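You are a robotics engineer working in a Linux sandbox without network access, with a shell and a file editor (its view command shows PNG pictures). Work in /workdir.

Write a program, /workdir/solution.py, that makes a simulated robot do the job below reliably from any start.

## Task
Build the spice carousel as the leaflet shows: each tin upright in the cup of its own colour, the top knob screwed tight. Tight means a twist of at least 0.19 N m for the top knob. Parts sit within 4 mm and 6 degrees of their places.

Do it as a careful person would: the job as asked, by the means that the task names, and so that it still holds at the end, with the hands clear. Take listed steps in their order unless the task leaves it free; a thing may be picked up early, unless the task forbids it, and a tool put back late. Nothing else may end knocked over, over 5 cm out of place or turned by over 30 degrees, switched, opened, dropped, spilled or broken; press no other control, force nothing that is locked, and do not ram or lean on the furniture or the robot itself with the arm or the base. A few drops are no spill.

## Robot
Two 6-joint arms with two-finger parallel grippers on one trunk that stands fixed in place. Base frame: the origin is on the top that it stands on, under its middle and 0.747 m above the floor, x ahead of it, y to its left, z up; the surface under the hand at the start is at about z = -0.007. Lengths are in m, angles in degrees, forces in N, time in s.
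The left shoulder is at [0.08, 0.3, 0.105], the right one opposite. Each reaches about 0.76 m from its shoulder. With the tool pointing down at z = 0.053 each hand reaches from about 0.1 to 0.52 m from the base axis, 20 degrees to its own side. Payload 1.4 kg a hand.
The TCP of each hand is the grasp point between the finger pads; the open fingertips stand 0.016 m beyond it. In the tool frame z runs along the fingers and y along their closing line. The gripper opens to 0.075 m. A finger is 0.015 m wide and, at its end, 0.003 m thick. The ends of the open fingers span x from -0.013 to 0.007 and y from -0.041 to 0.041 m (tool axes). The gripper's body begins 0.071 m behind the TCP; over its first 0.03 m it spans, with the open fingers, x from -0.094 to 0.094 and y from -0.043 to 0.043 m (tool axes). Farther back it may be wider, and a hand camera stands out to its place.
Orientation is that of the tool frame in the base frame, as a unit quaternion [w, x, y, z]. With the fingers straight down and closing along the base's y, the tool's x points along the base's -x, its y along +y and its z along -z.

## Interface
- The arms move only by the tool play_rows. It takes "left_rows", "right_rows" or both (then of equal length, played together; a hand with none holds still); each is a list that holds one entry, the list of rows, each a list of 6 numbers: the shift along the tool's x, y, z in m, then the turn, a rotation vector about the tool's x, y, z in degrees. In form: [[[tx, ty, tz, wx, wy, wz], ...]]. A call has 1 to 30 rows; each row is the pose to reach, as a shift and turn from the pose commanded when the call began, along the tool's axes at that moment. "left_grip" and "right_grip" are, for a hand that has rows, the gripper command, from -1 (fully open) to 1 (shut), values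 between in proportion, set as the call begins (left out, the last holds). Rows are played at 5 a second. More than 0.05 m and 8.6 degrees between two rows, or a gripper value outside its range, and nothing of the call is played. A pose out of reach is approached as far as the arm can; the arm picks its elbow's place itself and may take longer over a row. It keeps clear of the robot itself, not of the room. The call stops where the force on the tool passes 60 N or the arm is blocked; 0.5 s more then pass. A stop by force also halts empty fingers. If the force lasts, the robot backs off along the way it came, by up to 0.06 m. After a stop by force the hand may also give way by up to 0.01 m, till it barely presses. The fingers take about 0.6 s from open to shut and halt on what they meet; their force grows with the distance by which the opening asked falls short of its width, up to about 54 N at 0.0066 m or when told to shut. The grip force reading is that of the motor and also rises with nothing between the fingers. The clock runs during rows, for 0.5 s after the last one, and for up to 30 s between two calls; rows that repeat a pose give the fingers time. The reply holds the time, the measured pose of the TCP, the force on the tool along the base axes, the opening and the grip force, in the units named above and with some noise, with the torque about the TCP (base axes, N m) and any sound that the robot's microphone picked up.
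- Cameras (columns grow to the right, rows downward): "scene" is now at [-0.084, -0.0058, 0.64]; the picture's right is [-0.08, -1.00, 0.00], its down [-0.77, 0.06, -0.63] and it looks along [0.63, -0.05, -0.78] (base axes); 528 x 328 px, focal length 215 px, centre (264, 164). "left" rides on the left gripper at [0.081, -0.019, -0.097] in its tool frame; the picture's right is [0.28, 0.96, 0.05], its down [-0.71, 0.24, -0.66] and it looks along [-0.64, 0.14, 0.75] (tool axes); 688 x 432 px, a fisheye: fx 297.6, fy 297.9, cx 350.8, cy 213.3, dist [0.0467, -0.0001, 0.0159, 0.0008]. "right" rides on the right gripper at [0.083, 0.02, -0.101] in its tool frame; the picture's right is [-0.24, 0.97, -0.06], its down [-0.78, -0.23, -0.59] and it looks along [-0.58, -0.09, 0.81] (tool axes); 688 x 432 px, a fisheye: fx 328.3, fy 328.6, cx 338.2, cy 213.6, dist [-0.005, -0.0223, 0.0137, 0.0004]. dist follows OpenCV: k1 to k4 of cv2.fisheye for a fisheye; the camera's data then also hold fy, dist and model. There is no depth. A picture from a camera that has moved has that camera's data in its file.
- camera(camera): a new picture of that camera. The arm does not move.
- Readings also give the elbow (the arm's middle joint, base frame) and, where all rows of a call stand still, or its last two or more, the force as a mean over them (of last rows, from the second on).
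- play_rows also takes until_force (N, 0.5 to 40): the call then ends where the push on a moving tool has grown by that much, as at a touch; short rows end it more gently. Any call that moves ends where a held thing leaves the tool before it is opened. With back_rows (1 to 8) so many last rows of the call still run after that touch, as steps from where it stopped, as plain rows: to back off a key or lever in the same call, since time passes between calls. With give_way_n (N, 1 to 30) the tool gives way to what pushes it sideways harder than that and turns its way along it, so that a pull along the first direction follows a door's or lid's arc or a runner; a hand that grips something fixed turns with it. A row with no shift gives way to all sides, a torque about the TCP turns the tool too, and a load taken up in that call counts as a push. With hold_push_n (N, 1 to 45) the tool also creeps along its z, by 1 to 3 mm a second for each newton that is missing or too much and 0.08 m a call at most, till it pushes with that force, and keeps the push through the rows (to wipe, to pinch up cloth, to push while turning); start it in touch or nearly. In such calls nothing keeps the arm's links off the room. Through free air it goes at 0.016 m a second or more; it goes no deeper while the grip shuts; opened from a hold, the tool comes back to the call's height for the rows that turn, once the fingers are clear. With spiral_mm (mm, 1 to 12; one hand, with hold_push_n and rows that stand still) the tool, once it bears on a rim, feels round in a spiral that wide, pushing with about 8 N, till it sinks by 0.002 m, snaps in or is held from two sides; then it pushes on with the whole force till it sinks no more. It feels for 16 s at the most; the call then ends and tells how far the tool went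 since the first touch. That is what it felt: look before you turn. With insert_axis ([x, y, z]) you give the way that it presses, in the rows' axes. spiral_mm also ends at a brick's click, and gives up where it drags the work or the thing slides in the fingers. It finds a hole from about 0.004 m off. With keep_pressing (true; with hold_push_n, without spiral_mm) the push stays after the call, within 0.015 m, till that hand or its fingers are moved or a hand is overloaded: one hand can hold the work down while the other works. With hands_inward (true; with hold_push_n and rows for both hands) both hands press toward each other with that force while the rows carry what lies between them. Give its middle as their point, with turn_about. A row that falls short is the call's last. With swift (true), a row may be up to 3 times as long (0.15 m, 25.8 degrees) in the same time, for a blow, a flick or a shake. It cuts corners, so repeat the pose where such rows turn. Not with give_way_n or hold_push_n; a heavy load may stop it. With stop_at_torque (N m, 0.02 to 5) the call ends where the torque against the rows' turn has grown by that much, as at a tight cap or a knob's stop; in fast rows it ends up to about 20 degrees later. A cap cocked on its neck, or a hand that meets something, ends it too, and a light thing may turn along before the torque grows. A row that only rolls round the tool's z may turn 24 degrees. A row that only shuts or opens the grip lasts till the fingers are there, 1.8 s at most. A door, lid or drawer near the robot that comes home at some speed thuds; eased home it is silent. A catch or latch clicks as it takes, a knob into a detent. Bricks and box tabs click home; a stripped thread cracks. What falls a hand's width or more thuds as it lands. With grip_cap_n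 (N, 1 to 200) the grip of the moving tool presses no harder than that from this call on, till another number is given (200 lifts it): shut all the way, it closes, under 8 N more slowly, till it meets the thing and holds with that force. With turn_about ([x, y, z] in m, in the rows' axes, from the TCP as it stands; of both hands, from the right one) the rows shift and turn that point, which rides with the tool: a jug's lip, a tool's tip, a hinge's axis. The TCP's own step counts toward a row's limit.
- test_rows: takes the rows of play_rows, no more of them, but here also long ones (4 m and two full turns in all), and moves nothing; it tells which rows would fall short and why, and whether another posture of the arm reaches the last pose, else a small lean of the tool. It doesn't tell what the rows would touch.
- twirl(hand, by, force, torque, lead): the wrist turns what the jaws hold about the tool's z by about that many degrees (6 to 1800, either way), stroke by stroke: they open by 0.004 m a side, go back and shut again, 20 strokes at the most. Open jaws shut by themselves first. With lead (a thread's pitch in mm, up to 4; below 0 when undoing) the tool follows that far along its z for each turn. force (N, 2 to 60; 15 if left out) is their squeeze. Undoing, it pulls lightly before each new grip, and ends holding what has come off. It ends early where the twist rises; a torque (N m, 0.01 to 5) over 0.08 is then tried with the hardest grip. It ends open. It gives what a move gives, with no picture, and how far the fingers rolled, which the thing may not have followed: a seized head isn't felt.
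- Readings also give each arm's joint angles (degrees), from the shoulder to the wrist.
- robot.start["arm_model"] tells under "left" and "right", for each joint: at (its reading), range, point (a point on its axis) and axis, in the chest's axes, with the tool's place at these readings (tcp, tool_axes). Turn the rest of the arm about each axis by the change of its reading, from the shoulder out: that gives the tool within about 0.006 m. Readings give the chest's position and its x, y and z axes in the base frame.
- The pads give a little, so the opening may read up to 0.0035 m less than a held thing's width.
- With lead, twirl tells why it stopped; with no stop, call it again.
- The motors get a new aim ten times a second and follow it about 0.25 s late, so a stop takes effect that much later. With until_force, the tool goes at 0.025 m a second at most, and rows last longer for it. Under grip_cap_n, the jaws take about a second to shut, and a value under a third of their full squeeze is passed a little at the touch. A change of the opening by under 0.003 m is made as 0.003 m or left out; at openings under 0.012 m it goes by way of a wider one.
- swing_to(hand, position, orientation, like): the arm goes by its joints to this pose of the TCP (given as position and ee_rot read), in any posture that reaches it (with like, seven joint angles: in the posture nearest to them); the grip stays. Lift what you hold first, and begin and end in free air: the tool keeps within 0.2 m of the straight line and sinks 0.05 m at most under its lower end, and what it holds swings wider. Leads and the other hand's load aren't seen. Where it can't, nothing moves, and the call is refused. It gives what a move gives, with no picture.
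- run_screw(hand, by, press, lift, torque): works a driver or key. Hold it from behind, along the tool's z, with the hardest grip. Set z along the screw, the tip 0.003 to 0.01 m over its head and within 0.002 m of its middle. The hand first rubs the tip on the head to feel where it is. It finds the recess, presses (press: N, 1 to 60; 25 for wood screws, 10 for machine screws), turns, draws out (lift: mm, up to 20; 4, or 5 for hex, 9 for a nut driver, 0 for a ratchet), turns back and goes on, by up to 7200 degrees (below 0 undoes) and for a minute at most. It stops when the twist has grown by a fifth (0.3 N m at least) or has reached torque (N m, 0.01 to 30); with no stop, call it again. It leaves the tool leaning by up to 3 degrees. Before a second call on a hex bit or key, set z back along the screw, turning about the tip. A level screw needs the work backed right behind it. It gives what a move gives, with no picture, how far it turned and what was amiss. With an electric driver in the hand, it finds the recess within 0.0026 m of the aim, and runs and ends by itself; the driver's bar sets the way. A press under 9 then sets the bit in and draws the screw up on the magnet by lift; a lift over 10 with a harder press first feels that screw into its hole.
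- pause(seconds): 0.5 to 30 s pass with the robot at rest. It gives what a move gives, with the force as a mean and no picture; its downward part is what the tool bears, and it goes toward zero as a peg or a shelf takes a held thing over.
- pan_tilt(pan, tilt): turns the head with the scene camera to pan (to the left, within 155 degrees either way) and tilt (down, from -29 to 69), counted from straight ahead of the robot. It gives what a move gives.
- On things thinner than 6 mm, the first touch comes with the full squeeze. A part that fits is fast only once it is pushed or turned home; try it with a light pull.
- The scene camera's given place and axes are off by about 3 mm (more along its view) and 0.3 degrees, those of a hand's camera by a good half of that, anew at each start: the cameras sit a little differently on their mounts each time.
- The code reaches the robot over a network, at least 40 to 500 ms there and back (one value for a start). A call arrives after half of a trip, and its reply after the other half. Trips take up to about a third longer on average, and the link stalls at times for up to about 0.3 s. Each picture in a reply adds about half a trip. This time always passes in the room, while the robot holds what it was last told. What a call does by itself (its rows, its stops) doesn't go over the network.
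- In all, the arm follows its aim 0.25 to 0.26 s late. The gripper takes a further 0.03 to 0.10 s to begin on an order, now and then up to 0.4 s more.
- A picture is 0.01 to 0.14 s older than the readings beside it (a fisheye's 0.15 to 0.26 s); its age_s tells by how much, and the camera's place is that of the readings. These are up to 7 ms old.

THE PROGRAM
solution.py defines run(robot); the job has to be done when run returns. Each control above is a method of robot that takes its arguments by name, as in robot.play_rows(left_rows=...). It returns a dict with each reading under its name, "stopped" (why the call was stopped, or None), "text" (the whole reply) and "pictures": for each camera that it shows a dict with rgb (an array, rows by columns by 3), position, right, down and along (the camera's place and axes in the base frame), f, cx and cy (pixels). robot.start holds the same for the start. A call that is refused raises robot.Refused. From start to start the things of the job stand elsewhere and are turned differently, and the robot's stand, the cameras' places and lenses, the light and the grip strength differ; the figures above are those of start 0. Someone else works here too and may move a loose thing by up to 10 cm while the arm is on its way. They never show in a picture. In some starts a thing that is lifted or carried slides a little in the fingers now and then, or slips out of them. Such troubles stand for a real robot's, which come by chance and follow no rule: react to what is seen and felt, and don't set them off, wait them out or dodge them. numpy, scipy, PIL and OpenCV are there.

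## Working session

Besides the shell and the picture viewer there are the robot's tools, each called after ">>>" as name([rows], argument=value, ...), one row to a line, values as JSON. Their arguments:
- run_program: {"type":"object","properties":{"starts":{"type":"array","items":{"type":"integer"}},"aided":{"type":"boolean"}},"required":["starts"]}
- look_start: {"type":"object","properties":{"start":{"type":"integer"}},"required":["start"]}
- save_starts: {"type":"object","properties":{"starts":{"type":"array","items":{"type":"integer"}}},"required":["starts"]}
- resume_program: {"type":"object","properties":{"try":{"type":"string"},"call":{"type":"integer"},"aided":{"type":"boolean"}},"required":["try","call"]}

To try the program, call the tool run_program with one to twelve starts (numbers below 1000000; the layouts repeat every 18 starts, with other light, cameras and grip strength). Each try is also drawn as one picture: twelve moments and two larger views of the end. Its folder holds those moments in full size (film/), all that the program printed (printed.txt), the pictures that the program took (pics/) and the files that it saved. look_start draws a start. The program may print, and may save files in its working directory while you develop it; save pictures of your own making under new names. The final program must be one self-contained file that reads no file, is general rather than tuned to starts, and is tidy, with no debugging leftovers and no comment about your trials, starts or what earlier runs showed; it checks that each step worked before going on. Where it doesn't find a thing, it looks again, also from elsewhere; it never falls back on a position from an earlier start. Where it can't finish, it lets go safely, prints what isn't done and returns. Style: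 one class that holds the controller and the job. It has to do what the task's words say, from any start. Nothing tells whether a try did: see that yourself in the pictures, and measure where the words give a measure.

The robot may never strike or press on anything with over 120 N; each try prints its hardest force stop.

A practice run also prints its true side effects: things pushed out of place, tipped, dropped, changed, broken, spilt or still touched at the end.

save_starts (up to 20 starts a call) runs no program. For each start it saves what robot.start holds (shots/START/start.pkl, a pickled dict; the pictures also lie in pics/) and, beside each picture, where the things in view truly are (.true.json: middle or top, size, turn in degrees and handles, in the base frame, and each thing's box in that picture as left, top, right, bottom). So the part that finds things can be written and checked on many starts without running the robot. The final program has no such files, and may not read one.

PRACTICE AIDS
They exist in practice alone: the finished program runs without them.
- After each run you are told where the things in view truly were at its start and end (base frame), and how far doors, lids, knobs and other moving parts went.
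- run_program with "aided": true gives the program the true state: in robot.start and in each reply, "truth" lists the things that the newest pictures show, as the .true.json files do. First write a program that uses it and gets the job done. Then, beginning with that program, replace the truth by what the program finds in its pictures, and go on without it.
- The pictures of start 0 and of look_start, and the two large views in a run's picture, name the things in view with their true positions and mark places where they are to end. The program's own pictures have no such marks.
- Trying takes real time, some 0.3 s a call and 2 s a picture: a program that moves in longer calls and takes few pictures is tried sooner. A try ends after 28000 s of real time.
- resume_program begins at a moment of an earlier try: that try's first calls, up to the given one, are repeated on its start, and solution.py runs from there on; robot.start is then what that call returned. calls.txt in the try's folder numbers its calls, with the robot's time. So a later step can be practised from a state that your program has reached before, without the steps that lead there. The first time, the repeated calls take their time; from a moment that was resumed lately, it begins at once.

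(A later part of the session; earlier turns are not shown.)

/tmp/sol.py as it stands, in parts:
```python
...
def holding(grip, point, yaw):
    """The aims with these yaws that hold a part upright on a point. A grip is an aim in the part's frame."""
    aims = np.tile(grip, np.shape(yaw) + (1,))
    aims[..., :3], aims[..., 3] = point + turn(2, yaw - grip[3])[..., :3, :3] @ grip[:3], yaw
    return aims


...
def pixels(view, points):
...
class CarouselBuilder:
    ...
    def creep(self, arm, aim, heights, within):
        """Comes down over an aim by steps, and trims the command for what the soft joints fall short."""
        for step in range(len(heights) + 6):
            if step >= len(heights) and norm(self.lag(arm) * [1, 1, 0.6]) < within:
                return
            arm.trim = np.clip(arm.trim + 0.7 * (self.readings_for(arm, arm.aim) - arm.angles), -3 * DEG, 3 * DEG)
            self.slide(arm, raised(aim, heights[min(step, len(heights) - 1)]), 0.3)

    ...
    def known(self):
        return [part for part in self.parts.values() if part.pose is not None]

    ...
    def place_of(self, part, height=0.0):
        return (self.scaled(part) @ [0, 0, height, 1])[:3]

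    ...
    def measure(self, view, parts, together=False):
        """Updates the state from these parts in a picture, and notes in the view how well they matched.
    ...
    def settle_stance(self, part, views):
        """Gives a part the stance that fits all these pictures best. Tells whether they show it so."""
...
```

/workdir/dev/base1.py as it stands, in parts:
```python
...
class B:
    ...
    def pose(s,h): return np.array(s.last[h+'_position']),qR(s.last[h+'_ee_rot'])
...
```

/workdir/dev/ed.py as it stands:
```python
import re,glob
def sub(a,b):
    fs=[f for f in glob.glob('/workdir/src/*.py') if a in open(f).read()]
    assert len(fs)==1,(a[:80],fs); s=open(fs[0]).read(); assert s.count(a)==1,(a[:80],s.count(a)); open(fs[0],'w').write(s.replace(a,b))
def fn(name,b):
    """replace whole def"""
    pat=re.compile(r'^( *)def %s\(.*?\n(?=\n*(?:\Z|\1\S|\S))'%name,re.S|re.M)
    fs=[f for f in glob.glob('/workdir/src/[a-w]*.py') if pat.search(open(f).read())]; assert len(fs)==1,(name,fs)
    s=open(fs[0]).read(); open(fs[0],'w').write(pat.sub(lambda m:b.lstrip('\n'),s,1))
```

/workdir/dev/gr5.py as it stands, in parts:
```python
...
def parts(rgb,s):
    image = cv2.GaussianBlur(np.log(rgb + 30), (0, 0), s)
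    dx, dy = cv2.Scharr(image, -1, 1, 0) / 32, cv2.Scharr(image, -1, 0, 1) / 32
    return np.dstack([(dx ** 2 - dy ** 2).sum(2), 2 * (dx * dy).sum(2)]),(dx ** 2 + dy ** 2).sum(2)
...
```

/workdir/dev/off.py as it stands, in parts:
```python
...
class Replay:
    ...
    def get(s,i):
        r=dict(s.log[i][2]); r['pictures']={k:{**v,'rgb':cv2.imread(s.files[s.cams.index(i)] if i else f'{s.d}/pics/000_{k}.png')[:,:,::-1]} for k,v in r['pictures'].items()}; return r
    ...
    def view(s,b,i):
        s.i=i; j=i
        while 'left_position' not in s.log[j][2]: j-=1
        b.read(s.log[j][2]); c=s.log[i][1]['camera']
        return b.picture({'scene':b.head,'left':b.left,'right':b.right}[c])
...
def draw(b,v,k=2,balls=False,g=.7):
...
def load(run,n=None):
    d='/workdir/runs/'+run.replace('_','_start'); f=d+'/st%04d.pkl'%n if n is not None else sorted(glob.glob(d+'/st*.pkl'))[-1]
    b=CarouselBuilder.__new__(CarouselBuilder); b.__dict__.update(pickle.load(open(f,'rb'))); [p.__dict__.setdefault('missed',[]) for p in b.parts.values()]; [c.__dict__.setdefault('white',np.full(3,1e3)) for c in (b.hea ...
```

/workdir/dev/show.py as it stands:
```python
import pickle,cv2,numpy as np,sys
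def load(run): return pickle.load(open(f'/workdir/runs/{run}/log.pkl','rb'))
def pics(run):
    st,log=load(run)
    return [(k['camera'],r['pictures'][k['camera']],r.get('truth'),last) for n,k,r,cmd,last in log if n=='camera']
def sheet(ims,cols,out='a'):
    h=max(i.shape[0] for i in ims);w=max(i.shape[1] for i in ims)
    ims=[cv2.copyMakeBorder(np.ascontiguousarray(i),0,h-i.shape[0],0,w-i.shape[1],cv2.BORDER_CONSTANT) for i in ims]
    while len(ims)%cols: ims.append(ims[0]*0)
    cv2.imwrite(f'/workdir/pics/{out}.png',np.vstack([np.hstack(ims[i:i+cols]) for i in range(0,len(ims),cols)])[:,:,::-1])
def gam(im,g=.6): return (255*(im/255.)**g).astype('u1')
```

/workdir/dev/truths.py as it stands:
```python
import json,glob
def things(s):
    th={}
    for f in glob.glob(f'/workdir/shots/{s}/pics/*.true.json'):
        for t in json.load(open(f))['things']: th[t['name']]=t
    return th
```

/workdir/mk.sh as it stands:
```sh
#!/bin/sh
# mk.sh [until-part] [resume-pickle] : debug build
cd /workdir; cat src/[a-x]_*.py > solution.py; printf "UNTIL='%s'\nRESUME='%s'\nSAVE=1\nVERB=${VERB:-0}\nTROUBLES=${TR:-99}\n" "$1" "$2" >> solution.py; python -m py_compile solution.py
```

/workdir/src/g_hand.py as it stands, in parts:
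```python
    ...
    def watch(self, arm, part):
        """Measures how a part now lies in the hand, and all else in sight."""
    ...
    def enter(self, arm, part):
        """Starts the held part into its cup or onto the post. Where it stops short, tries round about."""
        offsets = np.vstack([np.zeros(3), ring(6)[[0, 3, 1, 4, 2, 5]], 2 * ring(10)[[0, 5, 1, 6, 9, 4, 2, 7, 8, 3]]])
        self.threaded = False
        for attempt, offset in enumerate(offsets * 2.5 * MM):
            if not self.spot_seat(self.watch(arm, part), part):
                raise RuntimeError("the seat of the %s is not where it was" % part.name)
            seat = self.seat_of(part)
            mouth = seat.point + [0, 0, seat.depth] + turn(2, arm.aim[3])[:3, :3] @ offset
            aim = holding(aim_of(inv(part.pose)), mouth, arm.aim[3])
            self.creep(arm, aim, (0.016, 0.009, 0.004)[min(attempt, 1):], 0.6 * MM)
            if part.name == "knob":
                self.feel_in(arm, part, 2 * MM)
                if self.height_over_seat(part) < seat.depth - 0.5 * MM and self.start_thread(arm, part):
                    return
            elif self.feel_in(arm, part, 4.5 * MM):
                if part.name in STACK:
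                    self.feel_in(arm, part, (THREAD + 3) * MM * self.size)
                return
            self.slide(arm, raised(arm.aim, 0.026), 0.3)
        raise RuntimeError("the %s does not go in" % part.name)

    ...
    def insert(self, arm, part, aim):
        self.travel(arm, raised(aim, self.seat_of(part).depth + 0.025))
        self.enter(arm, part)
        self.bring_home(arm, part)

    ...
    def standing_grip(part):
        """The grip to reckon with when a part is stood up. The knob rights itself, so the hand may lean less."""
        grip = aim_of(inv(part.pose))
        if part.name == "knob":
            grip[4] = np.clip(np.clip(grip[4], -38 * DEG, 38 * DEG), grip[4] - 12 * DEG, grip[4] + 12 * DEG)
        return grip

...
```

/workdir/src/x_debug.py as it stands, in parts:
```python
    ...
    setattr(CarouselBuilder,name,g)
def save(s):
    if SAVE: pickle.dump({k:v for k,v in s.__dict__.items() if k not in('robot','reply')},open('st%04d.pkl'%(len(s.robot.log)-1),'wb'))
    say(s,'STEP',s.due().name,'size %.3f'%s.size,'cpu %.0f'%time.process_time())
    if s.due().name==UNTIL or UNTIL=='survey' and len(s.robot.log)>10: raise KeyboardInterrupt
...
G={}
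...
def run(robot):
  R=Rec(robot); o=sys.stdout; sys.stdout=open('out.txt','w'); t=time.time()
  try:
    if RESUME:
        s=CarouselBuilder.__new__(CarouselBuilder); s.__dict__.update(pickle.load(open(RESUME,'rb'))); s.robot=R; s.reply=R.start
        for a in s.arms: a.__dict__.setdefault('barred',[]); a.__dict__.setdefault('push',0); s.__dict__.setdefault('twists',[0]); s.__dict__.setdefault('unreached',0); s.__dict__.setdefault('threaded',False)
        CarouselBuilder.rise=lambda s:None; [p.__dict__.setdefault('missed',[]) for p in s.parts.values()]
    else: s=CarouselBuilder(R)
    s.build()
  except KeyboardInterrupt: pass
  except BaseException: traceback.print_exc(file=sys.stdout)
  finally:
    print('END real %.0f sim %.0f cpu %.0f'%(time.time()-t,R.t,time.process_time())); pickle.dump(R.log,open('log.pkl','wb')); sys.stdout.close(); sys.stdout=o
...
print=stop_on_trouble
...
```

>>> resume_program(try="054_start186", call=562, aided=true)

```text
start 186: the program ran to its end; ended at 1869 s after 310 calls; force stops 0; side effects: none; picture: runs/056_start186/film.png
truly, at the start (base frame, m): carousel base middle [0.288, 0.184, 0.099], turned -54.0 degrees; ball race middle [0.509, 0.23, 0.004], turned 105.0 degrees; paprika tin middle [0.44, 0.18, 0.026], turned -72.0 degrees; turmeric tin middle [0.518, -0.018, 0.026], turned 52.0 degrees; oregano tin middle [0.324, -0.085, 0.026], turned -132.0 degrees; cinnamon tin middle [0.268, 0.011, 0.026], turned -3.0 degrees; poppy tin middle [0.482, 0.069, 0.026], turned 174.0 degrees; garlic tin middle [0.582, -0.039, 0.026], turned 136.0 degrees; large turntable middle [0.162, 0.509, 0.016], turned -120.0 degrees; cumin tin middle [0.113, 0.184, 0.026], turned -49.0 degrees; sumac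 tin middle [0.437, 0.267, 0.026], turned -26.0 degrees; pepper tin middle [0.176, -0.102, 0.026], turned -10.0 degrees; ginger tin middle [0.321, -0.175, 0.026], turned 78.0 degrees; small turntable middle [0.422, 0.445, 0.026], turned 2.0 degrees; spacer column middle [0.398, -0.081, 0.026], turned 46.0 degrees; brass collar middle [0.34, 0.017, 0.004], turned 159.0 degrees
truly, at the end (base frame, m): paprika tin middle [0.277, 0.257, 0.061], turned -42.0 degrees; turmeric tin middle [0.219, 0.211, 0.061], turned 97.0 degrees; oregano tin middle [0.23, 0.139, 0.061], turned -127.0 degrees; cinnamon tin middle [0.299, 0.111, 0.061], turned 6.0 degrees; large turntable middle [0.288, 0.184, 0.046], turned 68.0 degrees; cumin tin middle [0.333, 0.206, 0.152], turned -19.0 degrees; sumac tin middle [0.266, 0.229, 0.152], turned -46.0 degrees; pepper tin middle [0.244, 0.162, 0.152], turned 60.0 degrees; ginger tin middle [0.31, 0.14, 0.152], turned 78.0 degrees; small turntable middle [0.288, 0.184, 0.146], turned -19.0 degrees; brass collar middle [0.288, 0.184, 0.18], turned 160.0 degrees; top knob middle [0.288, 0.184, 0.205], turned -16.0 degrees
```

```bash
cd /workdir && grep -v "  base E\|  base  size\|STEP\|inspect" runs/056_start186/out.txt | cut -c1-140 | head -50
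```

```text
   4 1182   find scene unknown ['knob']
  36 1278   find left unknown []
  40 1288  confirm knob E(-6.0 -2.8 1.9)t69
  49 1308   sure True
  49 1308  pick left knob (390 237 22)(50 -20 0)
  54 1319   spot knob 0.50 #21 E(-6.6 -2.3 1.9)t69 
  60 1331   held w (-1.1) lag (-0.3 0.6 -6.0)
  60 1331  set_down left knob
  64 1336   together left knob False 0.36
  64 1336   spot knob 0.36 #24 E(-7.0 -2.0 -0.3)t89 (-0 -1 20)(0 -20 -0)
Trying again: the knob can't be seen in the hand
  64 1336  set_down left knob
  68 1340   together left knob False 0.37
  68 1340   spot knob 0.37 #26 E(-6.7 -2.3 -0.7)t89 (-0 -1 20)(0 -20 -0)
Trying again: the knob can't be seen in the hand
  68 1340  set_down left knob
  72 1344   together left knob False 0.33
  72 1344   spot knob 0.33 #28 E(-6.1 -1.9 -0.6)t89 (-0 -1 20)(0 -20 -0)
Trying again: the knob can't be seen in the hand
  72 1344  set_down left knob
  76 1348   together left knob True 0.45
  76 1348   spot knob 0.45 #30 E(-7.7 -1.4 -3.6)t89 (-0 -3 23)(0 -19 3)
  78 1353   creep 2 lag (1.7 0.2 1.5) TRUE(162.0 88.0)t92
  82 1358   spot knob 0.60 #31 E(-6.4 -6.2 1.0)t97 
  83 1360  confirm knob E(-6.4 -6.2 1.0)t97
  92 1381   sure True
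  92 1381  pick left knob (451 278 18)(0 0 0)
  97 1390   spot knob 0.79 #37 E(-6.2 -3.6 3.5)t97 
 104 1402   held w (-0.4) lag (0.5 0.6 -3.2)
 104 1402  set_down left knob
 104 1402  lay_down left knob [ -5.084 -42.   ]
 109 1415   creep 2 lag (0.0 0.3 0.6) TRUE(157.0 84.0)t102
 110 1416  forget knob (437 250 22)
 115 1422  confirm knob E(-5.8 -6.3 2.0)t69
 123 1447   sure True
 123 1447  pick left knob (435 259 18)(84 -36 0)
 128 1455   spot knob 0.86 #47 E(-6.0 -2.0 2.6)t69 
 134 1466   held w (-0.4) lag (0.4 1.2 -6.6)
 134 1466  insert left knob (283 182 210)(-44 33 0)
 139 1477   spot knob 0.72 #50 E(-4.8 -2.1 0.2)t1 (-2 -0 22)(0 34 -0)
 143 1484   creep 4 lag (-0.1 -0.1 -0.1) TRUE(1.0 0.0)t0
 143 1484    h (15.6) depth (-3.9) lag (-0.1 -0.1 -0.1) F [0.2, 0.7, 0.3] (289 184 220)t0 (288 184 99)t0
 144 1486    h (11.3) depth (0.4) lag (-0.5 -0.2 6.6) F [-0.9, 1.0, 2.4] (289 184 217)t1 (288 184 99)t0
 144 1486    wiggle (0.0 2.5) 0
 145 1491    h (7.8) depth (3.9) lag (-0.8 0.0 3.1) F [-2.3, 1.3, 2.9] (288 184 213)t0 (288 184 99)t0
 145 1491   pull
 147 1496    h (7.4) depth (4.3) lag (0.7 1.4 2.7) F [-2.1, 1.9, 2.5] (288 184 213)t0 (288 184 99)t0
 148 1498    h (8.8) depth (2.9) lag (0.6 1.3 -7.5) F [-1.7, -1.2, -5.7] (288 184 213)t0 (288 184 99)t0
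 149 1500   caught True
 151 1502    h (6.6) depth (5.1) lag (0.0 0.7 3.9) F [0.3, -0.7, 0.8] (288 184 213)t0 (288 184 99)t0
```

```bash
cd /workdir/dev; cat > pu5.py <<'E'
from off import *
ims=[]
for run,st,end in (('056',40,49),):
    R=Replay(run+'_start186')
    b=load(run+'_186',st); b.robot=R; p=b.parts['knob']; V=[]
    print(p.pose[:3,2],b.setbacks)
    for c in [c for c in R.cams if st<=c<=end and R.log[c][1]['camera']!='scene']:
        v=R.view(b,c); b.measure(v,b.known()); print(c,v.pose[:3,3],v.match.get('knob'))
        if 'knob' in v.match: V.append(v)
    r=b.settle_stance(p,V); print(r,p.pose[:3,2])
    for v in V:
        k=5; u=(pixels(v,b.place_of(p,.017))*k).astype(int)
        ims.append(np.pad(draw(b,v,k,g=.55),((170,170),(170,170),(0,0)))[u[1]:u[1]+340,u[0]:u[0]+340])
sheet(ims,4)
E
OMP_NUM_THREADS=1 python pu5.py
```

```text
[0. 0. 1.] 0
45 [0.296 0.447 0.151] 0.5752970593609805
49 [0.296 0.449 0.149] 0.5736507025375871
True [ 0.467 -0.809  0.358]
```

View /workdir/pics/a.png

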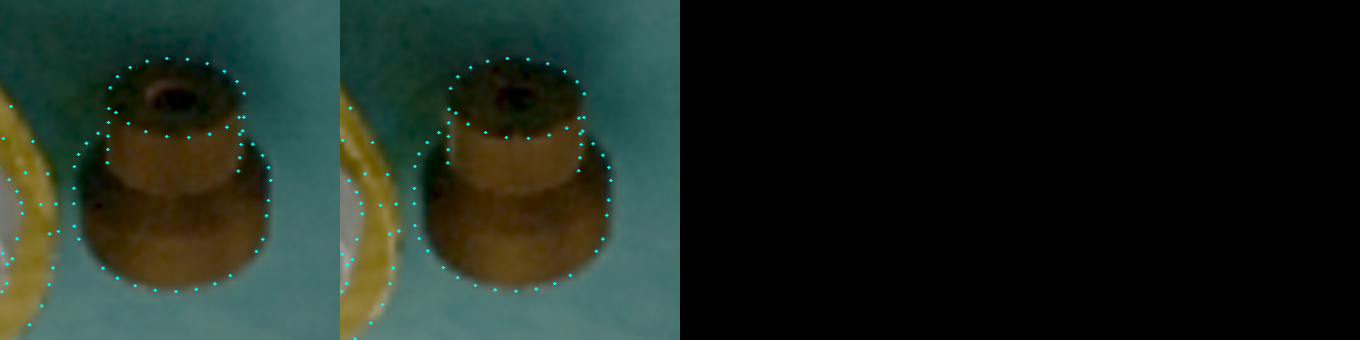

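```bash
cd /workdir && python - <<'E'
import sys,re; sys.path.insert(0,'dev')
from ed import *
sub('''        self.watch(arm, part)
        self.creep(arm, holding(self.standing_grip(part)''','''        if part.tries < 6:
            self.watch(arm, part)
        self.creep(arm, holding(self.standing_grip(part)''')
sub("def save(s):\n","def save(s):\n    s.setbacks=max(s.setbacks,G.pop('sb',0))\n")
sub("s.robot=R; s.reply=R.start\n","s.robot=R; s.reply=R.start; G['sb']=s.setbacks\n")
E
TR=14 sh mk.sh "" /workdir/runs/054_start186/st0562.pkl
```

```text
(no output)
```

>>> resume_program(try="054_start186", call=562, aided=true)

```text
start 186: the program ran to its end; ended at 2079 s after 343 calls; force stops 0; side effects: none; picture: runs/057_start186/film.png
truly, at the start (base frame, m): carousel base middle [0.288, 0.184, 0.099], turned -54.0 degrees; ball race middle [0.509, 0.23, 0.004], turned 105.0 degrees; paprika tin middle [0.44, 0.18, 0.026], turned -72.0 degrees; turmeric tin middle [0.518, -0.018, 0.026], turned 52.0 degrees; oregano tin middle [0.324, -0.085, 0.026], turned -132.0 degrees; cinnamon tin middle [0.268, 0.011, 0.026], turned -3.0 degrees; poppy tin middle [0.482, 0.069, 0.026], turned 174.0 degrees; garlic tin middle [0.582, -0.039, 0.026], turned 136.0 degrees; large turntable middle [0.162, 0.509, 0.016], turned -120.0 degrees; cumin tin middle [0.113, 0.184, 0.026], turned -49.0 degrees; sumac tin middle [0.437, 0.267, 0.026], turned -26.0 degrees; pepper tin middle [0.176, -0.102, 0.026], turned -10.0 degrees; ginger tin middle [0.321, -0.175, 0.026], turned 78.0 degrees; small turntable middle [0.422, 0.445, 0.026], turned 2.0 degrees; spacer column middle [0.398, -0.081, 0.026], turned 46.0 degrees; brass collar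 middle [0.34, 0.017, 0.004], turned 159.0 degrees
truly, at the end (base frame, m): paprika tin middle [0.277, 0.257, 0.061], turned -42.0 degrees; turmeric tin middle [0.219, 0.211, 0.061], turned 97.0 degrees; oregano tin middle [0.23, 0.139, 0.061], turned -127.0 degrees; cinnamon tin middle [0.299, 0.111, 0.061], turned 6.0 degrees; large turntable middle [0.288, 0.184, 0.046], turned 68.0 degrees; cumin tin middle [0.333, 0.206, 0.152], turned -19.0 degrees; sumac tin middle [0.266, 0.229, 0.152], turned -46.0 degrees; pepper tin middle [0.244, 0.162, 0.152], turned 60.0 degrees; ginger tin middle [0.31, 0.14, 0.152], turned 78.0 degrees; small turntable middle [0.288, 0.184, 0.146], turned -19.0 degrees; brass collar middle [0.288, 0.184, 0.18], turned 160.0 degrees; top knob middle [0.288, 0.184, 0.205], turned 62.0 degrees
```

```bash
cd /workdir && grep -v "  base E\|  base  size\|STEP\|inspect" runs/057_start186/out.txt | cut -c1-130 | head -44
```

```text
   4 1182   find scene unknown ['knob']
  29 1271   find right unknown []
  33 1290  confirm knob E(-1.8 -6.5 4.2)t69
  53 1346   sure True
Trying again: no hand can reach the knob
  53 1346  PUSH left (360 265 18)(60 -40 -12) (410 216 18)(60 -40 -12)
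  68 1402  forget knob (382 248 11)
Trying again: no hand can reach the knob
  72 1415   find scene unknown ['knob']
  82 1441   find left unknown []
  86 1456  confirm knob E(-8.7 1.7 3.4)t97
 106 1509   sure True
 106 1509  pick left knob (423 193 18)(-60 0 0)
 115 1542   spot knob 0.79 #40 E(-5.3 -2.8 3.7)t97 
 121 1552   held w (-0.4) lag (0.5 0.2 -7.1)
 121 1552  set_down left knob
 121 1552  lay_down left knob [ -5.947 -42.   ]
 127 1569   creep 2 lag (-0.4 -0.7 -1.0) TRUE(176.0 43.0)t103
 128 1571  forget knob (461 209 23)
 133 1577  confirm knob E(-5.1 -7.9 2.4)t69
 153 1638   sure True
 153 1638  pick left knob (459 217 18)(96 -36 0)
 157 1657   detour left (-229 670 240)(128 45 0)
 162 1670   spot knob 0.86 #54 E(-5.3 -4.6 2.3)t69 
 168 1681   held w (-0.4) lag (-0.4 0.1 -6.2)
 168 1681  insert left knob (285 181 209)(-11 34 -0)
 168 1681   detour left (459 216 88)(94 -27 0)
 172 1689   spot knob 0.60 #57 E(-3.8 -3.3 0.8)t1 (-1 -0 20)(0 32 1)
 176 1696   creep 4 lag (-0.2 0.3 -0.7) TRUE(0.0 0.0)t3
 176 1696    h (15.0) depth (-3.3) lag (-0.2 0.3 -0.7) F [-0.3, -0.1, -0.6] (288 184 219)t3 (288 184 99)t0
 177 1698    h (8.1) depth (3.6) lag (-0.4 0.6 3.4) F [-0.5, -0.4, 3.2] (288 184 213)t0 (288 184 99)t0
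 177 1698   pull
 179 1702    h (8.0) depth (3.8) lag (-0.4 0.5 3.2) F [-0.2, 1.3, 3.0] (288 184 213)t0 (288 184 99)t0
 180 1704    h (8.8) depth (2.9) lag (0.2 1.2 -8.1) F [-1.3, -0.5, -5.6] (288 184 213)t0 (288 184 99)t0
 181 1706   caught True
 183 1708    h (7.1) depth (4.6) lag (0.4 0.6 4.4) F [1.3, -0.3, 1.4] (288 184 213)t0 (288 184 99)t0
!! STOP stopped in row 5 (left hand): the torque grew by the amount asked; the commanded pose is now the measured one
 332 2056  review knob
 336 2061   spot knob 0.77 #81 E(-4.6 -3.3 0.6)t0 off(-0.3 0.5 0.3)1.1
 340 2067   spot knob 0.70 #83 E(-4.8 -3.2 -0.0)t0 off(-0.3 0.5 -0.3)0.9
 343 2079  audit []
The carousel is built. The knob was tightened with 0.41 N m.
END real 1257 sim 2079 cpu 74
```

```bash
cd /workdir/dev && (OMP_NUM_THREADS=1 timeout 500 python mock.py 1 1 0 3 5 10 14 2>&1 | tail -12 | cut -c1-200); cd .. && sh mk.sh "" && tail -5 solution.py
```

```text
0 [31. 21.] 1s sim 117 33 balL32 ['ew, points)) > 0.5', '                  ^^^^^^^^^^', "AttributeError: 'types.SimpleNamespace' object has no attribute 'frame'"]
3 [25. 20.] 1s sim 120 33 balL38 ['ew, points)) > 0.5', '                  ^^^^^^^^^^', "AttributeError: 'types.SimpleNamespace' object has no attribute 'frame'"]
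5 [12. 10.] 2s sim 121 33 balL44 ['ew, points)) > 0.5', '                  ^^^^^^^^^^', "AttributeError: 'types.SimpleNamespace' object has no attribute 'frame'"]
10 [14. -7.] 1s sim 120 33 balR44 ['ew, points)) > 0.5', '                  ^^^^^^^^^^', "AttributeError: 'types.SimpleNamespace' object has no attribute 'frame'"]
14 [22. 19.] 1s sim 124 34 balR44 ['ew, points)) > 0.5', '                  ^^^^^^^^^^', "AttributeError: 'types.SimpleNamespace' object has no attribute 'frame'"]
UNTIL=''
RESUME=''
SAVE=1
VERB=0
TROUBLES=99
```

```bash
cd /workdir/dev && grep -n "def \|^class " mock.py | head -30
```

```text
4:class Fake:
6:    def __init__(s,n):
8:    def swing_to(s,**k): return s.r
9:    def pan_tilt(s,**k): return s.r
10:    def play_rows(s,**k):
23:class M(CarouselBuilder):
24:    def glance(s,*a): return True
25:    def look(s,a):
29:    def find(s,*a): pass
30:    def audit(s): pass
31:    def picture(s,*a): pass
32:    def name_tins(s,*a): pass
33:    def step(s):
36:    def route(s,a,aim): s.goal=(s.to_polar(a,aim)/[DEG,MM,MM,DEG,DEG,DEG]).round(); return super().route(a,aim)
37:    def slide(s,a,aim,*x,**k): s.goal=(s.to_polar(a,aim)/[DEG,MM,MM,DEG,DEG,DEG]).round(); return super().slide(a,aim,*x,**k)
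38:    def pick(s,a,p,aim): s.robot.w=s.width_of(p); s.o.append('E'*int(p.by_ends)+'%s%s%.0f'%(p.name[:3],a.name[0].upper(),aim[4]/DEG)); super().pick(a,p,aim)
39:    def set_down(s,a,p): s.o[-1]+='*'; super().set_down(a,p)
40:    def lean_back(s,a,p): r=super().lean_back(a,p); s.o[-1]+='>%.0f:%.0f'%(a.aim[4]/DEG,r*1000); return r
41:def make(n,seed,move):
47:    def free(p,at):
```

```bash
cd /workdir/dev && grep -q "def vacated" mock.py || sed -i 's/^    def find(s,\*a): pass/&\n    def vacated(s,*a): return False\n    def start_thread(s,a,k):\n        z=a.aim[2]; super().start_thread(a,k); s.slide(a,raised(a.aim,z-a.aim[2])); s.threaded=True; return True/' mock.py; cd /workdir/dev; (OMP_NUM_THREADS=1 timeout 550 python mock.py 1 1 0 1 2 3 4 5 6 7 8 > /tmp/m1 2>&1 & OMP_NUM_THREADS=1 timeout 550 python mock.py 1 1 9 10 11 12 13 14 15 16 17 > /tmp/m2 2>&1; wait); cat /tmp/m1 /tmp/m2 | sed -E 's/ bal.* col/ .. col/' | cut -c1-200
```

```text
0 [31. 21.] 11s sim 1159 543 .. colL34 knoL38 ['The knob was tightened with 0.50 N m.']
1 [34. 15.] 15s sim 1353 593 .. colL34 knoL38 ['The knob was tightened with 0.50 N m.']
2 [25. 23.] 12s sim 1228 560 .. colL34 knoL38 ['The knob was tightened with 0.50 N m.']
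3 [25. 20.] 12s sim 1289 562 .. colL34 knoL38 ['The knob was tightened with 0.50 N m.']
4 [35. 10.] 13s sim 1421 598 .. colR40 knoR12* knoL44 ['The knob was tightened with 0.50 N m.']
5 [12. 10.] 11s sim 1245 534 .. colR34 knoR38 ['The knob was tightened with 0.50 N m.']
6 [27. 15.] 13s sim 1141 518 .. colR40 knoL44 ['The knob was tightened with 0.50 N m.']
7 [23. 21.] 20s sim 1286 592 .. colL34 knoR12* knoL44 ['The knob was tightened with 0.50 N m.']
8 [31. 17.] 13s sim 1135 518 .. colL40 knoL38 ['The knob was tightened with 0.50 N m.']
9 [20. 16.] 15s sim 1282 567 .. colR40 knoR22* knoL44 ['The knob was tightened with 0.50 N m.']
10 [14. -7.] 11s sim 1190 536 .. colR34 knoL38 ['The knob was tightened with 0.50 N m.']
11 [31. 14.] 16s sim 1195 545 .. colL34 knoL38 ['The knob was tightened with 0.50 N m.']
12 [29. 20.] 17s sim 1258 592 .. colL34 knoL38 ['The knob was tightened with 0.50 N m.']
13 [37. 16.] 14s sim 1157 534 .. colL40 knoR12* knoL44 ['The knob was tightened with 0.50 N m.']
14 [22. 19.] 16s sim 1256 579 .. colL34 knoR12* knoL44 ['The knob was tightened with 0.50 N m.']
15 [23. 39.] 13s sim 1068 506 .. colL34 knoL38 ['The knob was tightened with 0.50 N m.']
16 [37. 25.] 12s sim 1194 552 .. colL34 knoL38 ['The knob was tightened with 0.50 N m.']
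17 [23. 14.] 12s sim 1207 544 .. colR40 knoL38 ['The knob was tightened with 0.50 N m.']
```

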